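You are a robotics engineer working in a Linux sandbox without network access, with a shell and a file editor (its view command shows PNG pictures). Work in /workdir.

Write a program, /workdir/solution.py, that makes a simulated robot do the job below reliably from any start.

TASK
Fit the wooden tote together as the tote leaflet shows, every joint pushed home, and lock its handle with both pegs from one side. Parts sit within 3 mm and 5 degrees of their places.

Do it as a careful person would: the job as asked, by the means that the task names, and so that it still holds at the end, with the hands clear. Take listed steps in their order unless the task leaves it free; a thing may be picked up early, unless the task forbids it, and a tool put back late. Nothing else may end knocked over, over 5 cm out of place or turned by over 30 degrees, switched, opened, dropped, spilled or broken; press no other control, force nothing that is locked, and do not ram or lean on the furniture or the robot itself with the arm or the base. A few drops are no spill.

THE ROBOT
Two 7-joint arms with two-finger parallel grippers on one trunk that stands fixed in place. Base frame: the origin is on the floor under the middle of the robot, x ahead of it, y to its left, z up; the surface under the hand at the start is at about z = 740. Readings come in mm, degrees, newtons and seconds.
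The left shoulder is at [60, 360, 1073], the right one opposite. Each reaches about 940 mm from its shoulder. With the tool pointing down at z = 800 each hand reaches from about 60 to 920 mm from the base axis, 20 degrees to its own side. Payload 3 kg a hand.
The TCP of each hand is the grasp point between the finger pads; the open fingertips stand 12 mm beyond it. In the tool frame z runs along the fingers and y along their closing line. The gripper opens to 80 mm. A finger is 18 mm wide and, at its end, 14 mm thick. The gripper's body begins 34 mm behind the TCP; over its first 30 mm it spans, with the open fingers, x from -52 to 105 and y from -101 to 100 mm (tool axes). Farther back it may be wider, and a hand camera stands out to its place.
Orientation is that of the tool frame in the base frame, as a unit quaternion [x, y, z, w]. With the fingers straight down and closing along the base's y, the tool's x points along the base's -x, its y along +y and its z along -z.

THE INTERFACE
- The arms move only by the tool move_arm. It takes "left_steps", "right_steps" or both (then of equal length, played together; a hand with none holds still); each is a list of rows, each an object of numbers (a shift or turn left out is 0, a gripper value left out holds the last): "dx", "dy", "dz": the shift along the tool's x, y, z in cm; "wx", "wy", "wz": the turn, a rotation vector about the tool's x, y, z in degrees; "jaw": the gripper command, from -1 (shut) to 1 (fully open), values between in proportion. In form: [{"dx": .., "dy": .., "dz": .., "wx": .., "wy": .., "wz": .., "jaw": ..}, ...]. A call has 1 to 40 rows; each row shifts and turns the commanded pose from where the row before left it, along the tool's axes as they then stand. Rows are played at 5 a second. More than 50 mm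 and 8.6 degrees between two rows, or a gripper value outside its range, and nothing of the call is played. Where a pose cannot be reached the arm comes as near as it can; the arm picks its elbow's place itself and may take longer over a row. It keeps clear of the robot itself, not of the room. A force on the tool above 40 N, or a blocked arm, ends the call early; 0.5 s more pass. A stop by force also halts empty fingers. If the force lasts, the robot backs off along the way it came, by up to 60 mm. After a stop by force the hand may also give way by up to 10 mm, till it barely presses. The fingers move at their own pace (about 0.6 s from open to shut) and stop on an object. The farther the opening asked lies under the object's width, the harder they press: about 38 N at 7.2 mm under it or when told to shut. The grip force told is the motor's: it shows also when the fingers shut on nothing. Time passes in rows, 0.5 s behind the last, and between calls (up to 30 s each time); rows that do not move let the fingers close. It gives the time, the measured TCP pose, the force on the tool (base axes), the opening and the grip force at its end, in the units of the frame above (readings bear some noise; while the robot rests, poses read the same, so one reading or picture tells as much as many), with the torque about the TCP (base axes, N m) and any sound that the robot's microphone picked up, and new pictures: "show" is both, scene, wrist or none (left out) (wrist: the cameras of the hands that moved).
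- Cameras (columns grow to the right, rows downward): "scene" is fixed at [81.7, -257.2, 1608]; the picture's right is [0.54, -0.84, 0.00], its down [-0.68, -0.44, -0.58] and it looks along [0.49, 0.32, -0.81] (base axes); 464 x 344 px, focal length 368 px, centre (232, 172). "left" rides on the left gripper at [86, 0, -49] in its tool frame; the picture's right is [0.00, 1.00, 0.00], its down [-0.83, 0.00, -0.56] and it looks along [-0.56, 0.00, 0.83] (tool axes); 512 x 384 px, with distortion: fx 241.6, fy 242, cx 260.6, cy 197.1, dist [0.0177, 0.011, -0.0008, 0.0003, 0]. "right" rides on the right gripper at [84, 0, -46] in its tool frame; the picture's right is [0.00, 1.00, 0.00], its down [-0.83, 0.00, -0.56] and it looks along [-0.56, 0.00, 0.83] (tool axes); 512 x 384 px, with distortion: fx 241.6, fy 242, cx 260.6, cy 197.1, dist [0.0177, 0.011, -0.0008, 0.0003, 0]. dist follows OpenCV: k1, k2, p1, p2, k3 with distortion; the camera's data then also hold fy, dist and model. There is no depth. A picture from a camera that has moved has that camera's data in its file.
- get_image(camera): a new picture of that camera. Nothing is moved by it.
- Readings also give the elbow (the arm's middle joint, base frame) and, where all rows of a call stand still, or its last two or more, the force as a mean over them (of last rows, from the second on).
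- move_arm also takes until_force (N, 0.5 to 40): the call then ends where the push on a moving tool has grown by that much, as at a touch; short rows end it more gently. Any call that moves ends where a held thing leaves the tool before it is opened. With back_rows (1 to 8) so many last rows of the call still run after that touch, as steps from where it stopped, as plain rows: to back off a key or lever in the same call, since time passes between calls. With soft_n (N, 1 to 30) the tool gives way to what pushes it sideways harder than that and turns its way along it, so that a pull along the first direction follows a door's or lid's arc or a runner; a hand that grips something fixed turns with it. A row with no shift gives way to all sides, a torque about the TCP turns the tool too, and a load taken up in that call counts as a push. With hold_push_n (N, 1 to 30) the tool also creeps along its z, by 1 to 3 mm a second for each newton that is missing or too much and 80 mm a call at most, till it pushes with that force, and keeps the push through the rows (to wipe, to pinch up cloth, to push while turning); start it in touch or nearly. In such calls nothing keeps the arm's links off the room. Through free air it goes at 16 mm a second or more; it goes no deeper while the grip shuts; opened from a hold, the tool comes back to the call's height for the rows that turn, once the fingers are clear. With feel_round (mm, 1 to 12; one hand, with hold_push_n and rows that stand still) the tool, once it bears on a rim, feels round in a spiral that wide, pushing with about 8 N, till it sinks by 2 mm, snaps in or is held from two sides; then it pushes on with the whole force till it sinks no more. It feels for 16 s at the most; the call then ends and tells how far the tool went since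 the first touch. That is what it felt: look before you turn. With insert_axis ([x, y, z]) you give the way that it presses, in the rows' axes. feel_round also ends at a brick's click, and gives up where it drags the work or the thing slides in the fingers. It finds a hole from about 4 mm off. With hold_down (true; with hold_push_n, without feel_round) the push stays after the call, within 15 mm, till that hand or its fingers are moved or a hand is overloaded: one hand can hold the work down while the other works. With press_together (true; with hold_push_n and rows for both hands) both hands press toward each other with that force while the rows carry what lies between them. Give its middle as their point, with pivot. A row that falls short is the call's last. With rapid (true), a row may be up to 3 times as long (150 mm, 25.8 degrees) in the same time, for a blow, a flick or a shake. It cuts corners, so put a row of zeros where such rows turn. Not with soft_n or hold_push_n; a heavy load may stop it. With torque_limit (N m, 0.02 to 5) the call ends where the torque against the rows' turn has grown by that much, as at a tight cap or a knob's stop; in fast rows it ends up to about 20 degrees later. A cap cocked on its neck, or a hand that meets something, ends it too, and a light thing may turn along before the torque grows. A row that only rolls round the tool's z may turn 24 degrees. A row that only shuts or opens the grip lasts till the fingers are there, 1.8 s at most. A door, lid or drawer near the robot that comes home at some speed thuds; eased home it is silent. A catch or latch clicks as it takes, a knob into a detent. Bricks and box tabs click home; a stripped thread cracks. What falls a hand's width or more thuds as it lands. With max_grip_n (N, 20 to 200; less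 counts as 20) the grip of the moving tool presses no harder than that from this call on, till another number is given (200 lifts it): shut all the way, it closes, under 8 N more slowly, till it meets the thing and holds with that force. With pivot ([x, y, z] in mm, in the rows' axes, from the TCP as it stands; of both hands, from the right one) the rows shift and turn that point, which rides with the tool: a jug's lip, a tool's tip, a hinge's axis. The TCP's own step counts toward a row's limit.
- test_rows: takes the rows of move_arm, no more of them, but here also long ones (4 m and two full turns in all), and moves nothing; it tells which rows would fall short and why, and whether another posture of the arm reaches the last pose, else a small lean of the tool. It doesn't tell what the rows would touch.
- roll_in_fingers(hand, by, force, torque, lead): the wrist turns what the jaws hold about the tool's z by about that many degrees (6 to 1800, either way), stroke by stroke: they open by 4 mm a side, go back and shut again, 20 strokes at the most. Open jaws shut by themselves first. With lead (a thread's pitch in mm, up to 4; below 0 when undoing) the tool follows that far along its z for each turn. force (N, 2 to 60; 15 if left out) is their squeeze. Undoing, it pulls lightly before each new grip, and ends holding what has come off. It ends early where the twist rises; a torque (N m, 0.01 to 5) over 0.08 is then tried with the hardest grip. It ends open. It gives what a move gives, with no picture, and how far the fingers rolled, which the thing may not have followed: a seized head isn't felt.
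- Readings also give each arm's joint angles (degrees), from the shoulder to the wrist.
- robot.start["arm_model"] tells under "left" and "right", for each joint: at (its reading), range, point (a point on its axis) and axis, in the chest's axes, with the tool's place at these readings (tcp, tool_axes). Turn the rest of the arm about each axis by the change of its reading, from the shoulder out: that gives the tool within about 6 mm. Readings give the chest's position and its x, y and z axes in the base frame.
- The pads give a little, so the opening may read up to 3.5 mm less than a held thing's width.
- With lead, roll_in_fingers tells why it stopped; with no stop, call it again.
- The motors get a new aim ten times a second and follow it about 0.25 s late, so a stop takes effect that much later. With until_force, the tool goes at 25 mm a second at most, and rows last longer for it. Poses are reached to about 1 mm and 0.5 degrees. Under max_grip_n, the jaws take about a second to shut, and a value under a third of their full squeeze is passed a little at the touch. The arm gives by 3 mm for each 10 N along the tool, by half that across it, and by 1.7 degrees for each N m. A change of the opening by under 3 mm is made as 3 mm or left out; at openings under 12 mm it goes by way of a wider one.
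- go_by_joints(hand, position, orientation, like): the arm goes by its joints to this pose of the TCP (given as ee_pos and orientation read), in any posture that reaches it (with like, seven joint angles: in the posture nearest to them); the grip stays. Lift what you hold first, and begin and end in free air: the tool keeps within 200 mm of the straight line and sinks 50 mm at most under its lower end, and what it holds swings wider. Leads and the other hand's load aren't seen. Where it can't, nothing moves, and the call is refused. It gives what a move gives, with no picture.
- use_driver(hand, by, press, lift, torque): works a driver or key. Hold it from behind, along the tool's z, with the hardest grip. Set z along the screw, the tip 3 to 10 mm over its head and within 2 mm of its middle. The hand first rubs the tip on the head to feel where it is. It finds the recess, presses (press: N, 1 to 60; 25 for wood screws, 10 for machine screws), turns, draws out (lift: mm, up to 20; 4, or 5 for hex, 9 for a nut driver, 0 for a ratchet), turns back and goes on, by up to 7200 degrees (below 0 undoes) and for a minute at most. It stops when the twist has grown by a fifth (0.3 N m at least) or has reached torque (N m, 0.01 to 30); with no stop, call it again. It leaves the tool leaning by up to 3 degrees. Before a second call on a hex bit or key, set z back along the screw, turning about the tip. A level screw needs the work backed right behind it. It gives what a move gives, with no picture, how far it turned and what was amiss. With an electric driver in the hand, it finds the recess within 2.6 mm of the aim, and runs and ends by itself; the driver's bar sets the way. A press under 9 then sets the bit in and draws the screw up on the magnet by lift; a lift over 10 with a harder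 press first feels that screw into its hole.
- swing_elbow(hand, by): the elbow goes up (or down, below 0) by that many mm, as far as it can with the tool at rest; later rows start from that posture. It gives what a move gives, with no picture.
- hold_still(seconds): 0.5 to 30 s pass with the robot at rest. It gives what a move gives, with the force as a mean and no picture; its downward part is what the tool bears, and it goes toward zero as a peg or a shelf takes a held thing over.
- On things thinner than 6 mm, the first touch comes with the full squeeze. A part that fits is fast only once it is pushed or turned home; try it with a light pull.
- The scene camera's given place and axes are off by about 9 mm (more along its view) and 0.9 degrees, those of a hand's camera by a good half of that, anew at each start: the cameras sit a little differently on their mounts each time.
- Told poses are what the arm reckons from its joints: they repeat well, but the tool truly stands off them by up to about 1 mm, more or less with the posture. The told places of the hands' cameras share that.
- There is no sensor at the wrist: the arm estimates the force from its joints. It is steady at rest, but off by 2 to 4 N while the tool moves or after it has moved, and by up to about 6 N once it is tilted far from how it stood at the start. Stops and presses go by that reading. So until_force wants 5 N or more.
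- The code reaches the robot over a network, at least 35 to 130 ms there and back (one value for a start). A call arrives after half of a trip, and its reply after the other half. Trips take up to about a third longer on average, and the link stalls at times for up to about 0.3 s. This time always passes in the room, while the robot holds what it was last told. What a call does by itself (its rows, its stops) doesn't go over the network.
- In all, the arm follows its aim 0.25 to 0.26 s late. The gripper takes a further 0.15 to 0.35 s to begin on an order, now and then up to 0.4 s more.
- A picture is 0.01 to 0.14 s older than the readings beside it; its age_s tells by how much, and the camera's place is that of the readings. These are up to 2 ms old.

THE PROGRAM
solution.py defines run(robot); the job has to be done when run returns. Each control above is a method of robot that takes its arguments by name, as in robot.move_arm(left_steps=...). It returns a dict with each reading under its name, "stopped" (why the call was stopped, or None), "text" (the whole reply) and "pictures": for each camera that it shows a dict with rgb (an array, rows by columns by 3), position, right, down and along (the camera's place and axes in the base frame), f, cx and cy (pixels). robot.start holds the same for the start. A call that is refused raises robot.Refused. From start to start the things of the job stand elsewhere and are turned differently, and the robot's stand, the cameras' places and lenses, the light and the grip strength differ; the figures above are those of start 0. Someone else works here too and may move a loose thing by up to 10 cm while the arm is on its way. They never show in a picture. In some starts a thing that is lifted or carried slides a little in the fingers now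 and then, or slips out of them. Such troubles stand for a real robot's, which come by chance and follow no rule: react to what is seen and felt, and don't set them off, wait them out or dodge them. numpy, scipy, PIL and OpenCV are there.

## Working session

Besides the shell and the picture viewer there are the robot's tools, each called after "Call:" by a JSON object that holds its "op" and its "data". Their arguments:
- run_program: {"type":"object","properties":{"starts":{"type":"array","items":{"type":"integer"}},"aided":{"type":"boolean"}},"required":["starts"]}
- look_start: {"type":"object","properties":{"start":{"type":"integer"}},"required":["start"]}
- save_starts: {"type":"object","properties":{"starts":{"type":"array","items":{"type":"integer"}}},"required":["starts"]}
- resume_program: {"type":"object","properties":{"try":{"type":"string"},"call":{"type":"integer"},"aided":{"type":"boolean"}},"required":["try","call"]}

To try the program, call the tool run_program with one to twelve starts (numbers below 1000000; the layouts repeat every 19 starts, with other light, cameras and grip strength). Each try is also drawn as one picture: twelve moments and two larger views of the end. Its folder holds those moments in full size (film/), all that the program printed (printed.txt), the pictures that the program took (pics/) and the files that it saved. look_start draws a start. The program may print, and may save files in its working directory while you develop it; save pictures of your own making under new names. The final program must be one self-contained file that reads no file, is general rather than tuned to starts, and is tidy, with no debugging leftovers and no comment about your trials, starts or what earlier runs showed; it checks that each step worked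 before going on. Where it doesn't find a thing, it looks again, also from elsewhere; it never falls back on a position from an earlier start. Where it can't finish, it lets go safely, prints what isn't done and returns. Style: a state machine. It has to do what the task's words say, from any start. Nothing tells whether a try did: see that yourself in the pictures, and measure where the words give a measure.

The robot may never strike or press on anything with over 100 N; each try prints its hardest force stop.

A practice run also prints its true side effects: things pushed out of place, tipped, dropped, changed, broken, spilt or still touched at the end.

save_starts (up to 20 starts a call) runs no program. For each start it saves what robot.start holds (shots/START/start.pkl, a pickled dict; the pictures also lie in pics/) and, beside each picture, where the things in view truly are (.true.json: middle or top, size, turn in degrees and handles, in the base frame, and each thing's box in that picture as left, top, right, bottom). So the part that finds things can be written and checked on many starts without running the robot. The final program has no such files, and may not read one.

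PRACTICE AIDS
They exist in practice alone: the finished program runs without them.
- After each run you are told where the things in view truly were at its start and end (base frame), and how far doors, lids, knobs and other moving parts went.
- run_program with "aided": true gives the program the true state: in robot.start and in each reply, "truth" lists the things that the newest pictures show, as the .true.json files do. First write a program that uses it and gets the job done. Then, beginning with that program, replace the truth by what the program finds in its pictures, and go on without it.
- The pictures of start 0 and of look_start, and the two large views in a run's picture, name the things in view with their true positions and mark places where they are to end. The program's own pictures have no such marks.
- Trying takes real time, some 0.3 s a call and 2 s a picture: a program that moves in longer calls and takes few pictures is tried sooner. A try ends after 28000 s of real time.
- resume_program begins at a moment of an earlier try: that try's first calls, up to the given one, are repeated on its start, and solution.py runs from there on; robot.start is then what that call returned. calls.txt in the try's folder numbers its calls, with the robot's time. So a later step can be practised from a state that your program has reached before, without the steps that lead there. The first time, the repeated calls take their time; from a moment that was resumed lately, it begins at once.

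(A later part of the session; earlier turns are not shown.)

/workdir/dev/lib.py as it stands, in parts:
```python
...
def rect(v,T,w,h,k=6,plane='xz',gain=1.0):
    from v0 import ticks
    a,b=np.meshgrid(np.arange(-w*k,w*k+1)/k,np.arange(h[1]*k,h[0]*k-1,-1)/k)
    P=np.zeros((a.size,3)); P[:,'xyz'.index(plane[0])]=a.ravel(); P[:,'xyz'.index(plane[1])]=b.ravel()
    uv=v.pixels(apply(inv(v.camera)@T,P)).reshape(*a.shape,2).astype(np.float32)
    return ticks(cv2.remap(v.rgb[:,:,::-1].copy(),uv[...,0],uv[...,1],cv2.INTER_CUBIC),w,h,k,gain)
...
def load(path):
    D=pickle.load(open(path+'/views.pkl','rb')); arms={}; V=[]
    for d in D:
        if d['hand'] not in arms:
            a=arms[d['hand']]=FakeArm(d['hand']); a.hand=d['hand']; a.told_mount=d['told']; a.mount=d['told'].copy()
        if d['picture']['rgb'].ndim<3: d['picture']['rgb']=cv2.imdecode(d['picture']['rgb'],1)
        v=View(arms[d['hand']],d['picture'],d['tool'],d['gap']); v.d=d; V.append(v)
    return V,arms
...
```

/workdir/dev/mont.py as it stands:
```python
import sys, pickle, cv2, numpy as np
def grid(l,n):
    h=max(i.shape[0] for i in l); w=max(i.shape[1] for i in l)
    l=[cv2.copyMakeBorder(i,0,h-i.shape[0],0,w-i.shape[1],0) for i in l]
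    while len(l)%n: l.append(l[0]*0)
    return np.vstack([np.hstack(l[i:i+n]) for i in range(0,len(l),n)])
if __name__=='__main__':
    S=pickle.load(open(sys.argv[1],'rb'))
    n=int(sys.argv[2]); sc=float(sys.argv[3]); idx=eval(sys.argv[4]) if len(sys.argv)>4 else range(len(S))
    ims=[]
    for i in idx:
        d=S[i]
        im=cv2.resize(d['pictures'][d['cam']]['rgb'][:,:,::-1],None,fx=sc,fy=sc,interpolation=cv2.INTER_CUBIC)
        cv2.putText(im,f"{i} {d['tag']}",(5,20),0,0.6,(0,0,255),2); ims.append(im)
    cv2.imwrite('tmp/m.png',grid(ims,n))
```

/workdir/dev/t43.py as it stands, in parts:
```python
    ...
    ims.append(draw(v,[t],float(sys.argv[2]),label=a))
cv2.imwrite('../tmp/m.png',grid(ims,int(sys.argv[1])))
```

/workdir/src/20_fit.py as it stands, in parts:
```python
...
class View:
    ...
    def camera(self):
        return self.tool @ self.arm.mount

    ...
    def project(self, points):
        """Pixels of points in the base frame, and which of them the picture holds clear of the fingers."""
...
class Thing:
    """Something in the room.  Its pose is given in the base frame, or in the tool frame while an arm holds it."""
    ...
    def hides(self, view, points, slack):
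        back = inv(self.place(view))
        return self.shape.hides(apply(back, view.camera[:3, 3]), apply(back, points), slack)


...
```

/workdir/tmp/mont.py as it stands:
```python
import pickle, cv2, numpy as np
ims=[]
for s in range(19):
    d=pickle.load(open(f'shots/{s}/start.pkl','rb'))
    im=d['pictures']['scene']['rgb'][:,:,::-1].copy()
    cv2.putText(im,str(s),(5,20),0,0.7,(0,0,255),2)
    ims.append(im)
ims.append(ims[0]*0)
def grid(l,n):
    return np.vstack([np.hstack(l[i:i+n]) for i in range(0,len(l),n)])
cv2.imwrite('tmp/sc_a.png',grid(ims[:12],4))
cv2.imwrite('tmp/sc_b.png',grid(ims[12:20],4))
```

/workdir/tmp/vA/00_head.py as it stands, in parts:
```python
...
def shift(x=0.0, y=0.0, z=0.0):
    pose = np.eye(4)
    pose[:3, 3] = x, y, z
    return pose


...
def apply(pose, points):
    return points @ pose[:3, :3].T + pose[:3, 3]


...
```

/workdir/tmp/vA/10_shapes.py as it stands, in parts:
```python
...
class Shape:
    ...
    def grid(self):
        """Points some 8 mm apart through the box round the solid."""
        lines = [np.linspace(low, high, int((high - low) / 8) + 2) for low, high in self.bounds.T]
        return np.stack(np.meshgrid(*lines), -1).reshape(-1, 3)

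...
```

View /workdir/tmp/m.png

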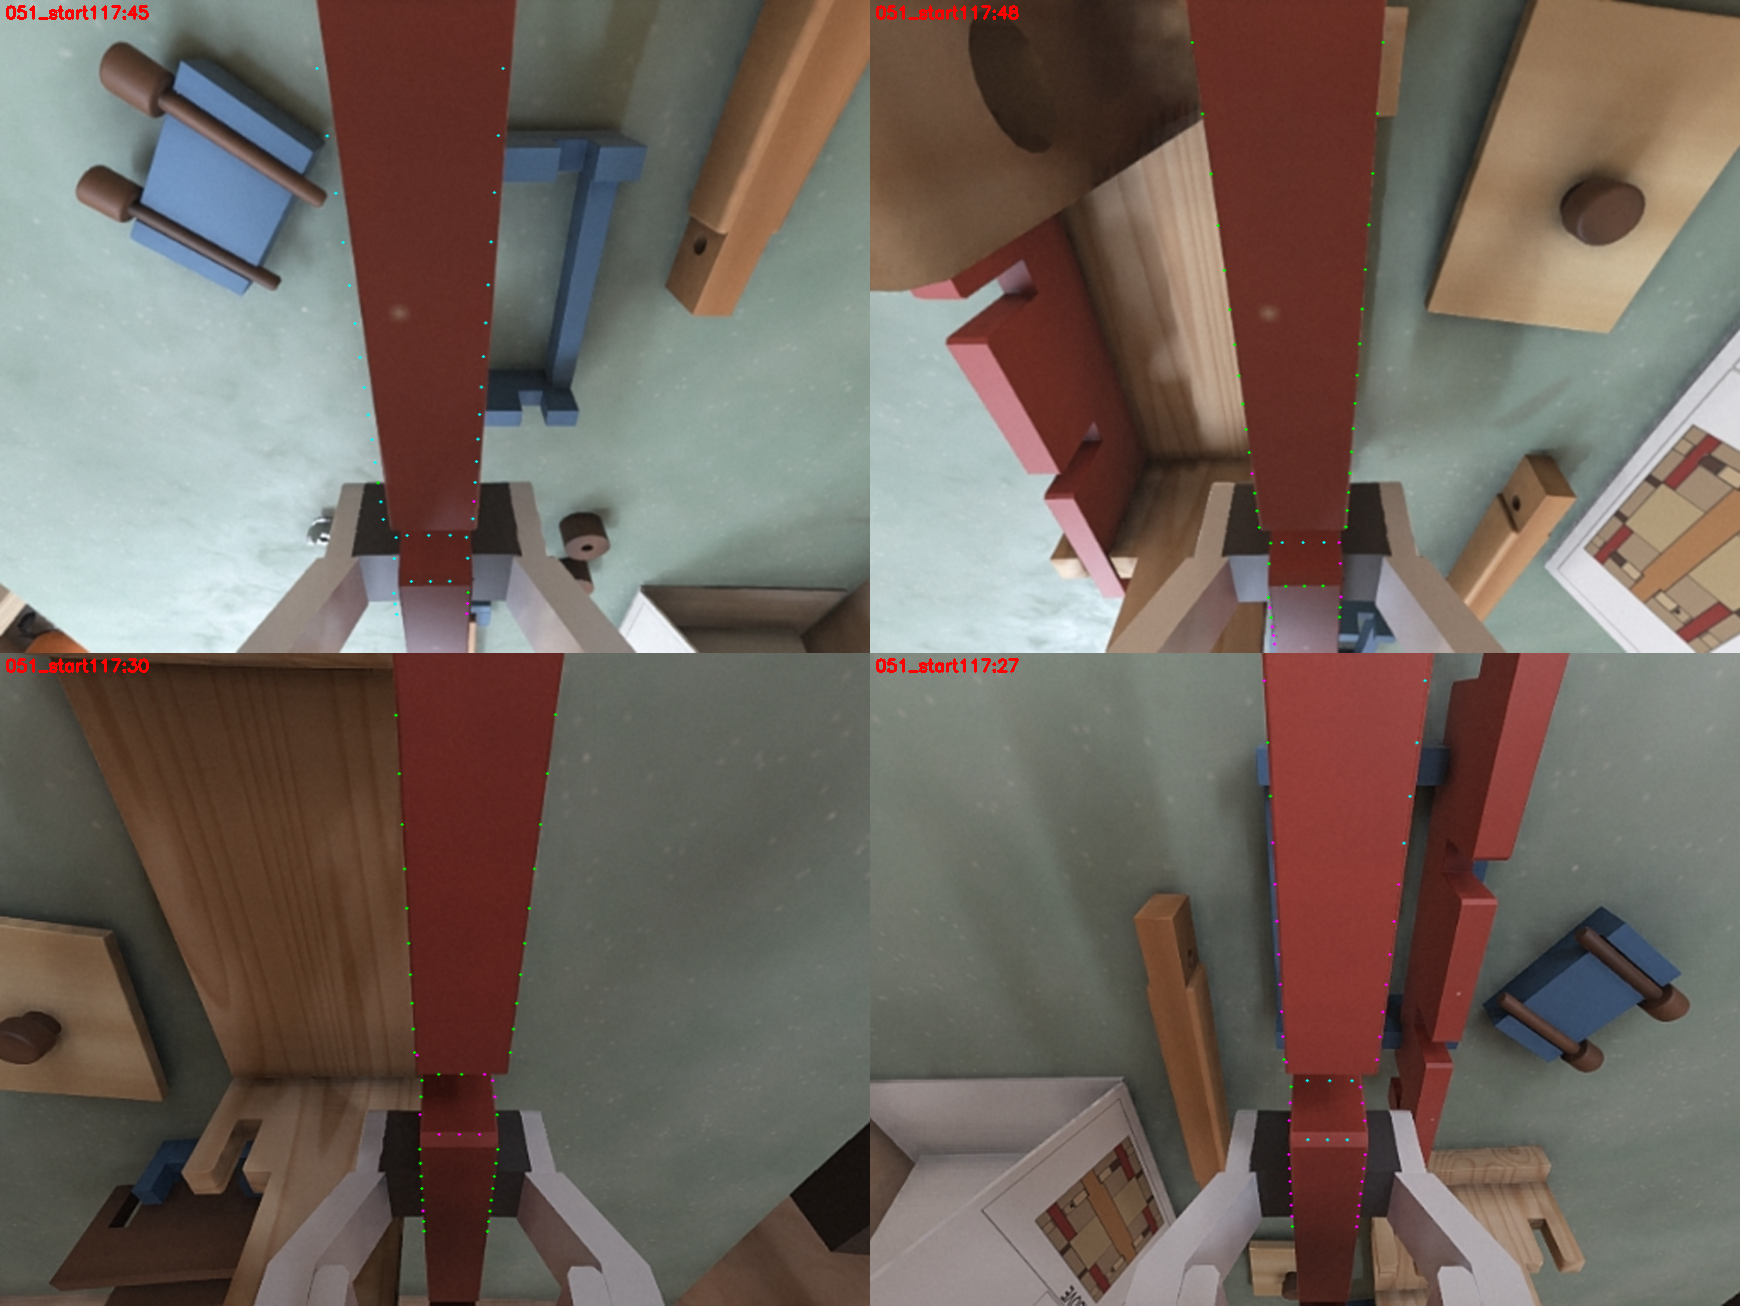

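```bash
cd /workdir && cat src/10_shapes.py
```

```text
# ---------------------------------------------------------------- drawings of the things

def block(x0, x1, y0, y1, z0, z1):
    return np.array([[x0, y0, z0], [x1, y1, z1]], float)


def both(x0, x1, y0, y1, z0, z1):
    """A block and its mirror image in x."""
    return [block(x0, x1, y0, y1, z0, z1), block(-x1, -x0, y0, y1, z0, z1)]


def block_edges(blocks, pitch):
    """Points along the edges of a union of blocks, with their directions."""
    cuts = [np.unique(blocks[:, :, k]) for k in range(3)]
    cells = np.stack(np.meshgrid(*[(c[1:] + c[:-1]) / 2 for c in cuts], indexing="ij"), -1)
    inside = (cells[..., None, :] > blocks[:, 0]) & (cells[..., None, :] < blocks[:, 1])
    solid = np.pad(inside.all(-1).any(-1), 1).astype(int)
    points, ways = [], []
    for k in range(3):
        a, b = (k + 1) % 3, (k + 2) % 3
        grid = solid.transpose(a, b, k)
        corner = (grid[1:, 1:] + grid[:-1, 1:] + grid[1:, :-1] + grid[:-1, :-1]) % 2
        for i, j in zip(*np.nonzero(corner.any(-1))):
            ends = cuts[k][np.nonzero(np.diff(corner[i, j]))[0]]
            for start, stop in ends.reshape(-1, 2):
                count = max(2, round((stop - start) / pitch))
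                run = np.zeros((count, 3))
                run[:, a], run[:, b] = cuts[a][i], cuts[b][j]
                run[:, k] = start + (stop - start) * (np.arange(count) + 1) / (count + 1)
                points.append(run)
                ways.append(np.tile(np.eye(3)[k], (count, 1)))
    return points, ways


def ring(centre, axis, radius, count=20):
    """Points round a circle about one of the axes, with their directions."""
    a, b = np.eye(3)[(axis + 1) % 3], np.eye(3)[(axis + 2) % 3]
    angle = np.arange(count)[:, None] * 2 * np.pi / count
    return centre + radius * (np.cos(angle) * a + np.sin(angle) * b), np.cos(angle) * b - np.sin(angle) * a


class Shape:
    """A solid made of blocks and round rods (axis, a point on it, length from there, radius).

    rims are circles to be seen on it; fills are blocks that show no edges of their own.
    """

    def __init__(self, paint, blocks=(), rods=(), rims=(), fills=(), pitch=4.0):
        self.paint, self.rods = paint, [(axis, np.array(foot, float), length, radius) for axis, foot, length, radius in rods]
        points, ways = block_edges(np.array(blocks), pitch) if len(blocks) else ([], [])
        for rim in rims:
            circle, directions = ring(*rim)
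            points.append(circle)
            ways.append(directions)
        self.points, self.ways = np.vstack(points), np.vstack(ways)
        self.blocks = np.array([*blocks, *fills]).reshape(-1, 2, 3)
        hulls = []
        for axis, foot, length, radius in self.rods:
            hulls.append(np.array([foot - radius, foot + radius]))
            hulls[-1][:, axis] = foot[axis], foot[axis] + length
        self.hull = np.array([*self.blocks, *hulls])
        self.bounds = np.array([self.hull[:, 0].min(0), self.hull[:, 1].max(0)])
        self.radius = np.linalg.norm(np.abs(self.bounds).max(0))

    def grid(self):
        """Points some 8 mm apart through the box round the solid."""
        lines = [np.linspace(low, high, int((high - low) / 8) + 2) for low, high in self.bounds.T]
        return np.stack(np.meshgrid(*lines), -1).reshape(-1, 3)

    def edges(self, eye):
        """Edge points and directions, with the outlines of the rods as seen from eye."""
        points, ways = [self.points], [self.ways]
        for axis, foot, length, radius in self.rods:
            along = np.eye(3)[axis]
            out = (eye - foot) * (1 - along)
            near = min(radius / max(np.linalg.norm(out), 1e-6), 1.0)
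            line = foot + along * np.arange(2, length - 1, min(radius / 1.5, 2.5))[:, None]
            for side in (-1, 1):
                points.append(line + radius * (near * unit(out) + side * np.sqrt(1 - near ** 2) * np.cross(along, unit(out))))
                ways.append(np.tile(along, (len(line), 1)))
        return np.vstack(points), np.vstack(ways)

    def hides(self, eye, points, slack=0.35):
        """Which of the points lie behind or inside this solid, seen from eye."""
        rays = points - eye
        rays[np.abs(rays) < 1e-6] = 1e-6
        hidden = crosses(self.bounds[None] + np.array([[slack], [-slack]]), eye, rays)
        which = np.nonzero(hidden)[0]
        rays = rays[which]
        hit = np.zeros(len(rays), bool)
        if len(self.blocks):
            hit |= crosses(self.blocks + np.array([[slack], [-slack]]), eye, rays)
        for axis, foot, length, radius in self.rods:
            rest, start = [k for k in range(3) if k != axis], eye - foot
            span = np.sort((np.array([slack, length - slack]) - start[axis]) / rays[:, [axis]], 1).clip(0, 1)
            nearest = (-(rays[:, rest] @ start[rest]) / (rays[:, rest] ** 2).sum(1)).clip(span[:, 0], span[:, 1])
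            close = np.linalg.norm(start[rest] + nearest[:, None] * rays[:, rest], axis=1) < radius - slack
            hit |= close & (span[:, 1] > span[:, 0])
        hidden[which] = hit
        return hidden

    def distance(self, points):
        """Distance of each point from the solid; below zero inside it."""
        out = np.maximum(self.hull[:, 0] - points[:, None], points[:, None] - self.hull[:, 1])
        return (np.linalg.norm(out.clip(0), axis=2) + out.max(2).clip(None, 0)).min(1)


def crosses(blocks, eye, rays):
    """Which of the stretches from eye to eye + ray pass through one of the blocks."""
    a, b = (blocks[:, 0] - eye) / rays[:, None], (blocks[:, 1] - eye) / rays[:, None]
    return (np.minimum(a, b).max(2).clip(0) < np.maximum(a, b).min(2).clip(None, 1)).any(1)


def rack(length, width, slots):
    """A board stand: two slotted rails along y, joined at their ends."""
    cuts = [-length, *[at + side * gap for at, gap in slots for side in (-1, 1)], length]
    teeth = [b for y0, y1 in zip(cuts[::2], cuts[1::2]) for b in both(width - 12, width, y0, y1, 0, 36)]
    ties = [block(-width, width, -length, 12 - length, 0, 20), block(-width, width, length - 12, length, 0, 20)]
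    return Shape("blue", teeth + ties + both(width - 12, width, -length, length, 0, 20))


SHAPES = {
    "floor": Shape("pine", [block(-90.6, 90.6, -70, 70, -18, 0), *both(109.4, 130, -70, 70, -18, 0),
                    block(-130, 130, 25.4, 70, -18, 0), block(-130, 130, -70, -25.4, -18, 0)]),
    "end": Shape("pine", [block(-25, 25, -9, 9, -17, 28), block(-70, 70, -9, 9, 0, 28), block(-43.6, 43.6, -9, 9, 0, 56),
                  block(-30, 30, -9, 9, 0, 105), *both(56.4, 70, -9, 9, 0, 56), *both(9.4, 30, -9, 9, 0, 135)],
                 rims=[((x, 0, 120), 0, 4.6) for x in (-30, -9.4, 9.4, 30)]),
    "side": Shape("red", [block(-90.6, 90.6, -6, 6, 0, 28), block(-31.6, 31.6, -6, 6, 0, 56), *both(44.4, 90.6, -6, 6, 0, 56),
                   *both(44.4, 130, -6, 6, 28, 56), *both(109.4, 130, -6, 6, 0, 56)]),
    "divider": Shape("brown", [block(-70, 70, -6, 6, 28, 56), block(-43.6, 43.6, -6, 6, 0, 56), *both(56.4, 70, -6, 6, 0, 56)]),
    "lid": Shape("pine", [block(-44, 44, -56, 56, 0, 7), block(-31, 31, -43, 43, -6, 7)], rods=[(2, (0, 0, 7), 8, 7), (2, (0, 0, 15), 12, 10)],
                 rims=[((0, 0, z), 2, radius) for z, radius in ((7, 7), (15, 10), (27, 10))]),
    "handle": Shape("orange", both(90, 130, -9, 9, -15, 15), [(0, (-86, y, z), 172, 4) for y in (-9, 9) for z in (-11, 11)],
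                    rims=[*[((x, y, 0), 1, 4.6) for x in (-100, 100) for y in (-9, 9)],
                          *[((x, y, z), 2, 4) for x in (-86, 86) for y in (-9, 9) for z in (-11, 11)]],
                    fills=[block(-100, 100, -9.4, 9.4, -15.4, 15.4), block(-86, 86, -13, 13, -11.5, 11.5)]),
    "peg": Shape("brown", rods=[(0, (-16, 0, 0), 16, 9), (0, (0, 0, 0), 61, 4)],
                 rims=[((x, 0, 0), 0, radius) for x, radius in ((-15.7, 8.7), (-0.3, 8.7), (0, 4), (63, 2.8))]),
    "fork top": Shape("pine", [block(0.2, 20.6, -9, 9, 14.9, 15), block(39.4, 59.8, -9, 9, 14.9, 15)], pitch=1.5),
    "long stand": rack(101, 40, [(-77, 6.5), (-27, 6.5), (25, 9.5), (77, 9.5)]),
    "short stand": rack(50, 72, [(-26, 6.5), (26, 6.5)]),
    "peg rest": Shape("blue", [block(-25, 25, -40, 40, 0, 16), block(-25, 25, -20.5, 20.5, 0, 21),
                       block(-25, 25, 29.5, 40, 0, 21), block(-25, 25, -40, -29.5, 0, 21)]),
}
```

```bash
cd /workdir && cat src/20_fit.py; cat dev/lib.py
```

```text
# ---------------------------------------------------------------- pictures and fitting

def finger_blocks(gap):
    """The two fingers in the tool frame."""
    parts = [(-9, 9, 0, 14, -8, 12), (-10, 10, 6, 22, -20, -4), (-11, 11, 0, 27, -36, -20)]
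    return [block(x0, x1, *sorted((side * (gap / 2 + y0), side * (gap / 2 + y1))), z0, z1)
            for side in (-1, 1) for x0, x1, y0, y1, z0, z1 in parts]


PAINTS = {      # log red/green, log blue/green and log green, each less that of the table
    "table": [(0, 0, 0), (0.05, -0.1, -0.6)],
    "blue": [(-0.18, 0.32, -0.4), (-0.08, 0.18, -1.0)],
    "red": [(0.75, -0.07, -0.8)],
    "orange": [(0.37, -0.27, -0.1), (0.42, -0.3, -0.5)],
    "pine": [(0.19, -0.12, 0.2), (0.22, -0.2, -0.15)],
    "brown": [(0.33, -0.08, -0.7), (0.3, -0.12, -1.2)],
    "white": [(0.07, 0.1, 0.3)],
}
GAMMA = 1.9


def tone(light):
    """Light on a scale in which edges in the shade stand out as well."""
    return 16 * light ** (0.5 / GAMMA)


class View:
    """A picture of a hand camera, with the tool's pose and opening at that moment."""

    def __init__(self, arm, picture, tool, gap):
        self.arm, self.tool, self.rgb = arm, tool, picture["rgb"]
        self.focal = np.array([picture["f"], picture.get("fy", picture["f"])])
        self.centre = np.array([picture["cx"], picture["cy"]]) - 0.5
        self.lens = np.array(picture.get("dist", np.zeros(5)), float)
        self.size, self.load = np.array(self.rgb.shape[1::-1]), arm.load
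        self.fingers = np.array(finger_blocks(gap)) + np.array([[-1.5], [1.5]])

    def light(self):
        """The picture in linear light, where a blurred edge lies midway between its sides."""
        return cv2.GaussianBlur((self.rgb.astype(np.float32) + 4) ** GAMMA, (0, 0), 0.6)

    def paints(self):
        """For each pixel, the number of the nearest of PAINTS."""
        tint = np.log(cv2.blur(self.rgb, (2, 2)).astype(np.float32) + 4)
        tint = np.dstack([tint[..., 0] - tint[..., 1], tint[..., 2] - tint[..., 1], tint[..., 1]])
        table = tint[(np.abs(tint[..., 0] + 0.14) < 0.16) & (tint[..., 1] < -0.02) & (tint[..., 2] > 4.2)]
        tint -= np.median(table, 0) if len(table) > 5000 else (-0.06, -0.12, 5.0)
        weights = np.float32([1, 1, 0.04])
        return np.argmin([np.min([(tint - np.float32(shade)) ** 2 @ weights for shade in shades], 0) for shades in PAINTS.values()], 0).astype(np.int8)

    @property
    def camera(self):
        return self.tool @ self.arm.mount

    def pixels(self, local):
        """Pixels of points in the camera's frame."""
        depth = np.maximum(local[:, 2], 1e-3)
        x, y = (local[:, 0] / depth).clip(-2, 2), (local[:, 1] / depth).clip(-2, 2)
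        k1, k2, p1, p2, k3 = self.lens
        r2 = x * x + y * y
        gain = 1 + r2 * (k1 + r2 * (k2 + r2 * k3))
        bent = np.stack([x * gain + 2 * p1 * x * y + p2 * (r2 + 2 * x * x), y * gain + p1 * (r2 + 2 * y * y) + 2 * p2 * x * y], 1)
        return bent * self.focal + self.centre

    def project(self, points):
        """Pixels of points in the base frame, and which of them the picture holds clear of the fingers."""
        local = apply(inv(self.camera), points)
        pixels = self.pixels(local)
        shown = (local[:, 2] > 15) & (pixels > 3).all(1) & (pixels < self.size - 4).all(1)
        low = np.nonzero(shown & (pixels[:, 1] > 0.65 * self.size[1]))[0]
        eye = self.arm.mount[:3, 3]
        shown[low] = ~crosses(self.fingers, eye, apply(inv(self.tool), points[low]) - eye + 1e-6)
        return pixels, shown


class Thing:
    """Something in the room.  Its pose is given in the base frame, or in the tool frame while an arm holds it."""

    def __init__(self, kind, pose, shape=None):
        self.kind, self.shape, self.pose, self.holder = kind, shape or SHAPES[kind], pose, None

    def place(self, view=None):
        """The pose in the base frame, now or in that view."""
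        if self.holder is None:
            return self.pose
        return (view.tool if view and view.arm is self.holder else self.holder.pose) @ self.pose

    def hides(self, view, points, slack):
        back = inv(self.place(view))
        return self.shape.hides(apply(back, view.camera[:3, 3]), apply(back, points), slack)


def visible_edges(view, thing, others):
    """Edge points of a thing that the view shows, and their directions, in the thing's frame."""
    pose = thing.place(view)
    points, ways = thing.shape.edges(apply(inv(pose), view.camera[:3, 3]))
    world = apply(pose, points)
    shown = view.project(world)[1] & (world[:, 2] > TABLE - 4)
    for other in others:
        slack = 0.35 if other is thing else -3 if other.holder and not thing.holder else 0.9
        shown[shown] = ~other.hides(view, world[shown], slack)
    return points[shown], ways[shown]


def find_edges(light, pixels, normals, reach):
    """Offset along each normal to the likeliest edge within reach pixels, and that edge's contrast."""
    steps = np.arange(-reach - 1, reach + 1.01, 0.5)
    across = normals[:, ::-1] * (-1, 1)
    profile = 0
    for aside in (-1.5, 0, 1.5):
        at = (pixels[:, None] + steps[:, None] * normals[:, None] + aside * across[:, None]).astype(np.float32)
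        profile = profile + cv2.remap(light, at[..., 0], at[..., 1], cv2.INTER_LINEAR, borderMode=cv2.BORDER_REPLICATE) / 3
    slope, contrast = [np.linalg.norm(line[:, 2:] - line[:, :-2], axis=2) for line in (profile, tone(profile))]
    peaks = (slope[:, 1:-1] >= slope[:, 2:]) & (slope[:, 1:-1] > slope[:, :-2])
    merit = np.sqrt(contrast[:, 1:-1]) * peaks * np.exp(-(steps[2:-2] / reach) ** 2)
    best, rows = merit.argmax(1) + 1, np.arange(len(pixels))
    before, peak, after = slope[rows, best - 1], slope[rows, best], slope[rows, best + 1]
    fine = (0.5 * (before - after) / np.minimum(before - 2 * peak + after, -1e-6)).clip(-1, 1)
    return steps[best + 1] + 0.5 * fine, contrast[rows, best] * (merit.max(1) > 0)


class Body:
    """Things that move as one in a fit.  play is how far they may stray in their frame (mm, then degrees)."""

    def __init__(self, things, play, frame=None):
        self.things = things
        self.frame = things[0].pose if frame is None else frame
        self.first = self.frame
        self.seats = [inv(self.frame) @ thing.pose for thing in things]
        self.play, self.match, self.count = play, 0, 0

    def put(self, frame):
        self.frame = frame
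        for thing, seat in zip(self.things, self.seats):
            thing.pose = frame @ seat


COARSE = (12, 9, 7, 5, 4, 3, 2.5, 2, 2)
WIDE = (16, 14, *COARSE)
FINE = (5, 4, 3, 2.5, 2, 2)
MOUNT_PLAY = np.array([6, 6, 12, 1, 1, 1])


def fit(views, bodies, others=(), reaches=FINE, arms=()):
    """Move the bodies, and the cameras of the given arms on their mounts, till drawn and seen edges agree.

    Each body gets count (how many of its edge points are in view) and match (the share of them that found their edge).
    """
    solids = {*others, *[thing for body in bodies for thing in body.things]}
    size = 6 * (len(bodies) + len(arms))
    shown = {}
    for round_, reach in enumerate(reaches):
        normal, pull = np.zeros((size, size)), np.zeros(size)
        for b, body in enumerate(bodies):
            found = total = 0
            for (v, view), (t, thing) in itertools.product(enumerate(views), enumerate(body.things)):
                if round_ % 3 == 0:
                    shown[b, v, t] = visible_edges(view, thing, solids)
                points, ways = shown[b, v, t]
                if not len(points):
                    continue
                seen = inv(view.camera) @ thing.place(view)
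                local = apply(seen, points)
                pixels = view.pixels(local)
                along = view.pixels(apply(seen, points + ways)) - pixels
                normals = unit(along)[:, ::-1] * (-1, 1)
                offset, contrast = find_edges(view.light, pixels, normals, reach)
                long = np.linalg.norm(along, axis=1) * local[:, 2] > 0.25 * view.focal[0]
                weight = long * ((contrast - 2.5) / 6).clip(0, 1) / (1 + (offset / (0.22 * reach)) ** 2)
                found += (long * ((contrast - 2) / 2).clip(0, 1) * (np.abs(offset) < 1.1)).sum()
                total += long.sum()
                slope = normals * view.focal / local[:, 2:]
                slope, runs = np.c_[slope, -(slope * local[:, :2]).sum(1) / local[:, 2]], ways @ seen[:3, :3].T
                slope -= runs * (slope * runs).sum(1, keepdims=True)        # an edge tells nothing of a shift along itself
                own = slope @ (seen @ inv(body.seats[t]))[:3, :3]
                jacobian = np.zeros((len(points), size))
                jacobian[:, 6 * b:6 * b + 6] = np.c_[own, np.cross(apply(body.seats[t], points), own)]
                if view.arm in arms:
                    k = 6 * (len(bodies) + arms.index(view.arm))
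                    jacobian[:, k:k + 6] = -np.c_[slope, np.cross(local, slope)]
                normal += jacobian.T @ (jacobian * weight[:, None])
                pull += jacobian.T @ (weight * offset)
            body.match, body.count = found / max(total, 1), total
        strays = [(untwist(inv(body.first) @ body.frame), body.play) for body in bodies]
        strays += [(untwist(inv(arm.told_mount) @ arm.mount), MOUNT_PLAY) for arm in arms]
        stray, play = np.hstack([s for s, _ in strays]), np.hstack([np.r_[p[:3], np.radians(p[3:])] for _, p in strays]) + 1e-6
        step = np.linalg.solve(normal + np.diag(play ** -2), pull - stray / play ** 2).reshape(-1, 6)
        for body, move in zip(bodies, step):
            body.put(body.frame @ twist(move))
        for arm, move in zip(arms, step[len(bodies):]):
            arm.mount = arm.mount @ twist(move)


def edginess(view, body, frames, others):
    """For each of these frames of the body, how well its drawn edges lie on edges of its own paint."""
    total, count = np.zeros(len(frames)), 10
    for thing, seat in zip(body.things, body.seats):
        points, ways = visible_edges(view, thing, {*others, *body.things})
        if len(points):
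            poses = inv(view.camera) @ thing.place(view) @ inv(thing.pose) @ np.array(frames) @ seat
            first, second = [view.pixels((np.c_[at, np.ones(len(at))] @ poses[:, :3].transpose(0, 2, 1)).reshape(-1, 3)) for at in (points, points + ways)]
            normals = 2 * unit(second - first)[:, ::-1] * (-1, 1)
            layers = np.dstack([tone(view.light), np.float32(view.paints == list(PAINTS).index(thing.shape.paint))])
            one, two = [cv2.remap(layers, np.float32(at).reshape(len(frames), -1, 2), None, cv2.INTER_LINEAR, borderMode=cv2.BORDER_REPLICATE)
                        for at in (first - normals, first + normals)]
            total += (np.tanh(np.linalg.norm(one - two, axis=2) / 20) * (0.3 + np.maximum(one, two)[..., 3])).sum(1)
            count += len(points)
    return total / count


def best_fit(views, body, frames, others, tries=3, reaches=COARSE):
    """Fit the body from the likeliest few of these frames, and leave it where it fitted best."""
    fits, origin = [], body.frame
    if len(frames) > tries:
        frames = [frames[k] for k in np.argsort(-sum(edginess(view, body, frames, others) for view in views))[:tries]]
    for frame in frames:
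        body.first = frame
        body.put(frame)
        fit(views, [body], others, reaches)
        fits.append((body.frame, body.match, body.count))
    few = 10 + 0.12 * max(count for _, _, count in fits)
    frame, body.match, body.count = max(fits, key=lambda found: found[1] * found[2] / (found[2] + few))
    body.put(frame)
    body.first = origin
    return body


def agreement(view, thing, others):
    """The match of a thing in one view, just as it stands."""
    body = Body([thing], np.zeros(6))
    fit([view], [body], others, (2,))
    return body.match if body.count > 30 else 1.0


def better_fit(views, body, *search, margin=0.08):
    """Leave a fitted body where it is, unless it fits clearly better from one of some other frames."""
    frame, match = body.frame, body.match
    if best_fit(views, body, *search).match < match + margin:
        body.put(frame)
        body.match = match


def polish(views, body, others):
    """Try a body on the table a little aside and further along its length, where only its ends tell the difference."""
    if body.match > 0.4:
        frames = [body.frame @ shift(x, y) for x in range(-40, 41, 2) for y in (-2, 0, 2)]
        better_fit(views, body, frames, others, 4, FINE[2:], margin=0.02)


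import glob, pickle, sys, time
exec(''.join(open(f).read() for f in sorted(glob.glob('/workdir/src/*.py'))))
from mont import grid
np.set_printoptions(precision=2,suppress=True,linewidth=200)
_A=np.radians(34.23)
M0=np.eye(4); M0[:3,:3]=np.array([[0,1,0],[-np.cos(_A),0,-np.sin(_A)],[-np.sin(_A),0,np.cos(_A)]]).T; M0[:3,3]=86,0,-49.3
class FakeArm:
    def __init__(s,name): s.name=name; s.mount=M0.copy(); s.told_mount=M0.copy(); s.pose=np.eye(4); s.load=None
def oldviews(path,arms):
    out=[]
    for d in pickle.load(open(path,'rb')):
        if 'tcp' not in d: out.append(None); continue
        p=d['pictures'][d['cam']]; u,_,vt=np.linalg.svd(np.array([p['right'],p['down'],p['along']]).T)
        T=np.eye(4); T[:3,:3]=u@vt@M0[:3,:3].T; T[:3,3]=d['tcp'][0]
        gap=d['last'][d['cam']+'_finger_gap'] if 'last' in d else 80
        v=View(arms[d['cam']],p,T,gap); v.d=d; out.append(v)
    return out
def draw(view,things,k=2,others=None,label=None):
    im=cv2.resize(view.rgb[:,:,::-1],None,fx=k,fy=k,interpolation=cv2.INTER_CUBIC)
    tones=view.light
    for t in things:
        P,W=visible_edges(view,t,list(things)+list(others or []))
        if not len(P): continue
        T=t.place(view); uv=view.project(apply(T,P))[0]; al=view.project(apply(T,P+W))[0]-uv
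        off,c=find_edges(tones,uv,unit(al)[:,::-1]*(-1,1),2)
        for p,o,cc in zip(uv,off,c):
            col=(0,255,0) if abs(o)<0.6 and cc>3 else ((255,255,0) if cc<=3 else (255,0,255))
            cv2.circle(im,tuple((((p+.5)*k-.5)*16).astype(int)),14 if k>1 else 8,col,-1,cv2.LINE_AA,4)
    if label: cv2.putText(im,label,(5,18),0,0.55,(0,0,255),2)
    return im
def rect(v,T,w,h,k=6,plane='xz',gain=1.0):
    from v0 import ticks
    a,b=np.meshgrid(np.arange(-w*k,w*k+1)/k,np.arange(h[1]*k,h[0]*k-1,-1)/k)
    P=np.zeros((a.size,3)); P[:,'xyz'.index(plane[0])]=a.ravel(); P[:,'xyz'.index(plane[1])]=b.ravel()
    uv=v.pixels(apply(inv(v.camera)@T,P)).reshape(*a.shape,2).astype(np.float32)
    return ticks(cv2.remap(v.rgb[:,:,::-1].copy(),uv[...,0],uv[...,1],cv2.INTER_CUBIC),w,h,k,gain)
def at(x,y,z,yaw): return shift(x,y,z)@turn(Z,yaw)
def show(T): return f"{T[:3,3].round(2)} yaw {heading(T):.2f} tilt {np.degrees(T[2,:2]).round(2)}"

def load(path):
    D=pickle.load(open(path+'/views.pkl','rb')); arms={}; V=[]
    for d in D:
        if d['hand'] not in arms:
            a=arms[d['hand']]=FakeArm(d['hand']); a.hand=d['hand']; a.told_mount=d['told']; a.mount=d['told'].copy()
        if d['picture']['rgb'].ndim<3: d['picture']['rgb']=cv2.imdecode(d['picture']['rgb'],1)
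        v=View(arms[d['hand']],d['picture'],d['tool'],d['gap']); v.d=d; V.append(v)
    return V,arms
def sheet(V,n=4,k=1.0,path='/workdir/tmp/m.png'):
    ims=[]
    for i,v in enumerate(V):
        im=cv2.resize(v.rgb[:,:,::-1],None,fx=k,fy=k,interpolation=cv2.INTER_AREA if k<1 else cv2.INTER_CUBIC); cv2.putText(im,str(i),(5,18),0,.6,(0,0,255),2); ims.append(im)
    cv2.imwrite(path,grid(ims,n))
def ortho(V,z=740,xs=(250,1200),ys=(-600,950),res=2.5):
    gx,gy=np.meshgrid(np.arange(xs[1],xs[0],-res),np.arange(ys[1],ys[0],-res),indexing='ij')
    P=np.c_[gx.ravel(),gy.ravel(),np.full(gx.size,z)]
    out=np.zeros((gx.size,3),np.uint8); best=np.full(gx.size,-1.)
    for v in V:
        uv,ok=v.project(P); q=unit(v.camera[:3,3]-P)[:,2]*ok
        m=ok&(q>best); best[m]=q[m]; i=uv[m].round().astype(int); out[m]=v.rgb[i[:,1],i[:,0],::-1]
    im=out.reshape(*gx.shape,3).copy()
    for x in range(300,1200,100): cv2.putText(im,str(x),(0,int((xs[1]-x)/res)+4),0,.35,(0,255,255),1); cv2.line(im,(28,int((xs[1]-x)/res)),(im.shape[1],int((xs[1]-x)/res)),(0,160,160),1) if x%200==0 else 0
    for y in range(-400,1000,200): cv2.putText(im,str(y),(int((ys[1]-y)/res)-10,im.shape[0]-4),0,.35,(0,255,255),1); cv2.line(im,(int((ys[1]-y)/res),0),(int((ys[1]-y)/res),im.shape[0]-15),(0,160,160),1)
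    return im
import json
def truth(s):
    out={}
    for f in glob.glob(f'/workdir/shots/{s%19}/pics/*.true.json'):
        for t in json.load(open(f))['things']: out[(t['name'],tuple(t['centre']))]=t
    return list(out.values())
def true_scene(s):
    """Room built from the saved truth and survey fits."""
    T=truth(s); th=[]; g=lambda n:[t for t in T if t['name']==n]
    for n,k,z in (('tote floor','floor',758),('tote end','end',760),('tote side','side',760),('tote divider','divider',760),('tote lid','lid',746),('tote handle','handle',755)):
        for t in g(n): th.append(Thing(k,at(*t['centre'][:2],z,t['yaw']+(90 if k=='lid' else 0))))
    for t in g('locking peg'): th.append(Thing('peg',at(*t['centre'][:2],760,t['yaw']-90)@shift(-24)))
    of=lambda k:[t for t in th if t.kind==k]
    d=max(of('divider'),key=lambda t:t.pose[1,3]); th.append(Thing('long stand',d.pose@shift(0,27,-20)))
    d=of('side'); T0=d[0].pose.copy(); T0[:3,3]=(d[0].pose[:3,3]+d[1].pose[:3,3])/2; th.append(Thing('short stand',T0@shift(z=-20)))
    d=of('peg'); T0=d[0].pose.copy(); T0[:3,3]=(d[0].pose[:3,3]+d[1].pose[:3,3])/2; th.append(Thing('peg rest',T0@shift(27,0,-20)))
    w=max((t['centre'] for t in g('wing nut')),key=lambda c:c[1])
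    r=Room(th); r.wall,r.leaflet=w[1]+1030,w[0]+288
    r.bare=cKDTree(np.stack(np.meshgrid(np.arange(340,r.leaflet,4),np.arange(-300,r.wall,4)),-1).reshape(-1,2)); return r
def fake_arms():
    st=pickle.load(open('/workdir/shots/0/start.pkl','rb')); A=[]
    for h in HANDS:
        a=FakeArm(h); a.hand=h; a.side=1 if h=='left' else -1; a.chain=Chain(st,h); A.append(a)
    return A
QUIET=[]
def log(*a): QUIET or print(*a)
def told(b): return f"m {b.match:.2f}/{b.count} {(untwist(inv(b.first)@b.frame)*[1,1,1,57,57,57]).round(1)}"
def check(t): return ''
def snap(run,t):
    S=pickle.load(open(f'/workdir/runs/{run}/snap.pkl','rb')); S=S[min(S,key=lambda u:abs(u-t))]
    memo=pickle.loads(S['memo']); O={f'@{i}':object.__new__(globals()[c]) for i,(c,_) in memo.items()}
    def dec(x):
        if isinstance(x,str): return O.get(x,x)
        if type(x) is tuple and len(x)==2 and isinstance(x[0],str) and x[0]=='tree': return cKDTree(x[1])
        if type(x) in (list,tuple): return type(x)(dec(y) for y in x)
        return {k:dec(v) for k,v in x.items()} if isinstance(x,dict) else x
    for i,(c,d) in memo.items():
        o=O[f'@{i}']; vars(o).update(dec(d))
        if c=='Thing': o.shape=SHAPES[o.kind]
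    J=O[S['root']]; J.room.failed=collections.Counter(); return J
```

```bash
cd /workdir/dev && cat > t45.py <<'EOF'
from lib import *
V,A=load('/workdir/runs/'+sys.argv[1]); kind=sys.argv[2]; cand=[]
for i,v in enumerate(V):
    v.arm.mount=v.d['mount']
    for k,p in v.d['things']:
        if k!=kind: continue
        for x in map(float,sys.argv[3].split(',')):
          for s in (-1,1):
            c=apply(p,np.array([x,6*s,float(sys.argv[4])])); r=v.camera[:3,3]-c; d=np.linalg.norm(r); face=(r@p[:3,1])*s/d
            if v.project(c[None])[1][0] and face>0.25 and not any(Thing(k2,p2).hides(v,c[None]+p[:3,1]*s,0.5)[0] for k2,p2 in v.d['things'] if p2 is not p):
                cand.append((face/d,i,p,x,s))
cand.sort(key=lambda c:-c[0]); ims=[]; seen=set()
for q,i,p,x,s in cand:
    if i in seen: continue
    seen.add(i); v=V[i]; v.arm.mount=v.d['mount']
    im=rect(v,p@shift(x,6*s,0),16,(float(sys.argv[4])-16,float(sys.argv[4])+10),k=14); cv2.putText(im,f'{i} {x} {s}',(5,18),0,0.55,(0,255,255),2); ims.append(im)
    if len(ims)==8: break
cv2.imwrite('../tmp/m.png',grid(ims,4))
EOF
python t45.py 051_start113 side 38,-38 52
```

```text
Traceback (most recent call last):
  File "/workdir/dev/t45.py", line 16, in <module>
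    im=rect(v,p@shift(x,6*s,0),16,(float(sys.argv[4])-16,float(sys.argv[4])+10),k=14); cv2.putText(im,f'{i} {x} {s}',(5,18),0,0.55,(0,255,255),2); ims.append(im)
  File "/workdir/dev/lib.py", line 36, in rect
    return ticks(cv2.remap(v.rgb[:,:,::-1].copy(),uv[...,0],uv[...,1],cv2.INTER_CUBIC),w,h,k,gain)
  File "/workdir/dev/v0.py", line 39, in ticks
    for y in range(-(-h[0]//10)*10,h[1]+1,10):
             ~~~~~^^^^^^^^^^^^^^^^^^^^^^^^^^^
TypeError: 'float' object cannot be interpreted as an integer
```

View /workdir/tmp/m.png

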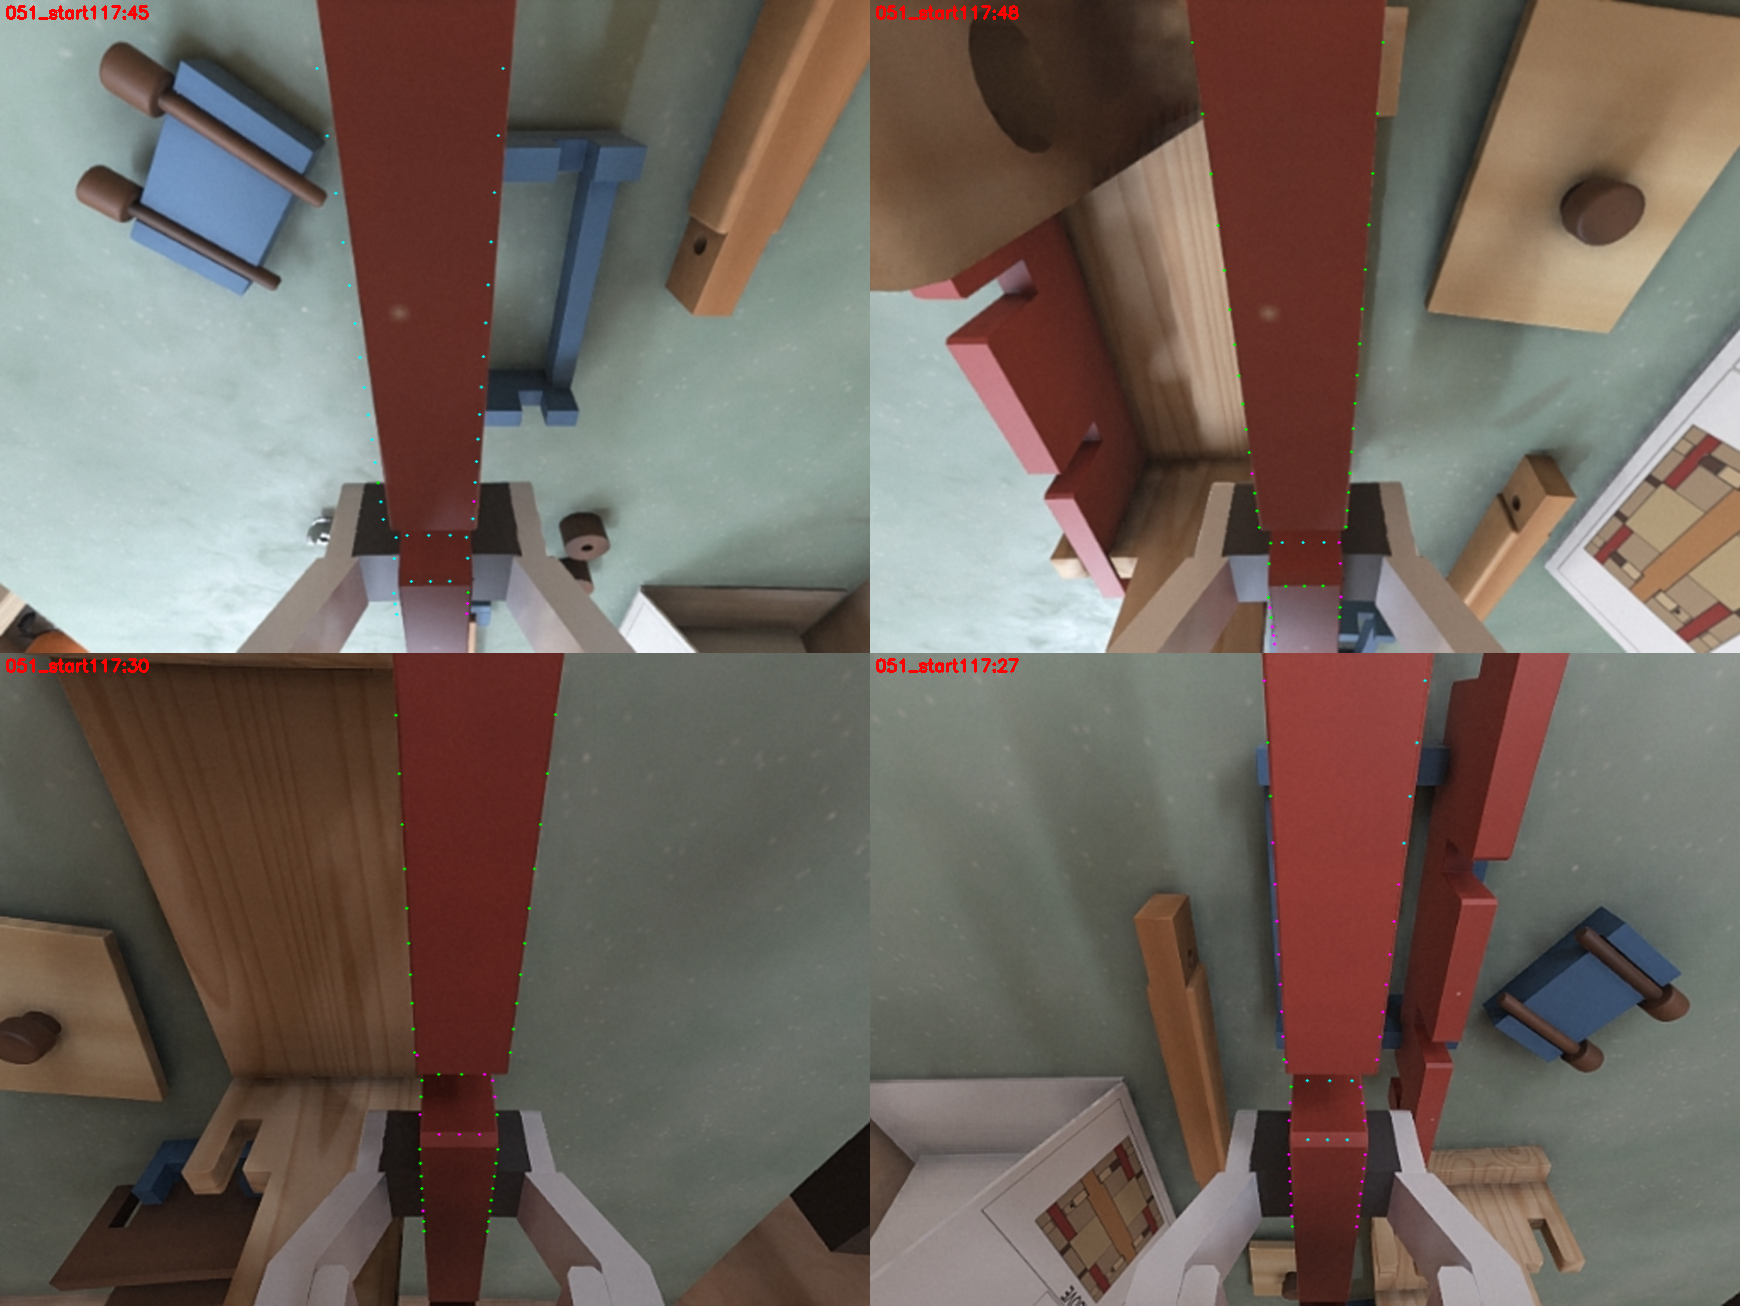

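```bash
cd /workdir/dev && sed -i 's/(float(sys.argv\[4\])-16,float(sys.argv\[4\])+10)/(int(sys.argv[4])-12,int(sys.argv[4])+8)/; s/,16,(int/,14,(int/' t45.py && python t45.py 051_start113 side 38,-38 52 && python - <<'EOF'
import cv2; print(cv2.imread('/workdir/tmp/m.png').shape)
EOF
```

```text
(562, 1572, 3)
```

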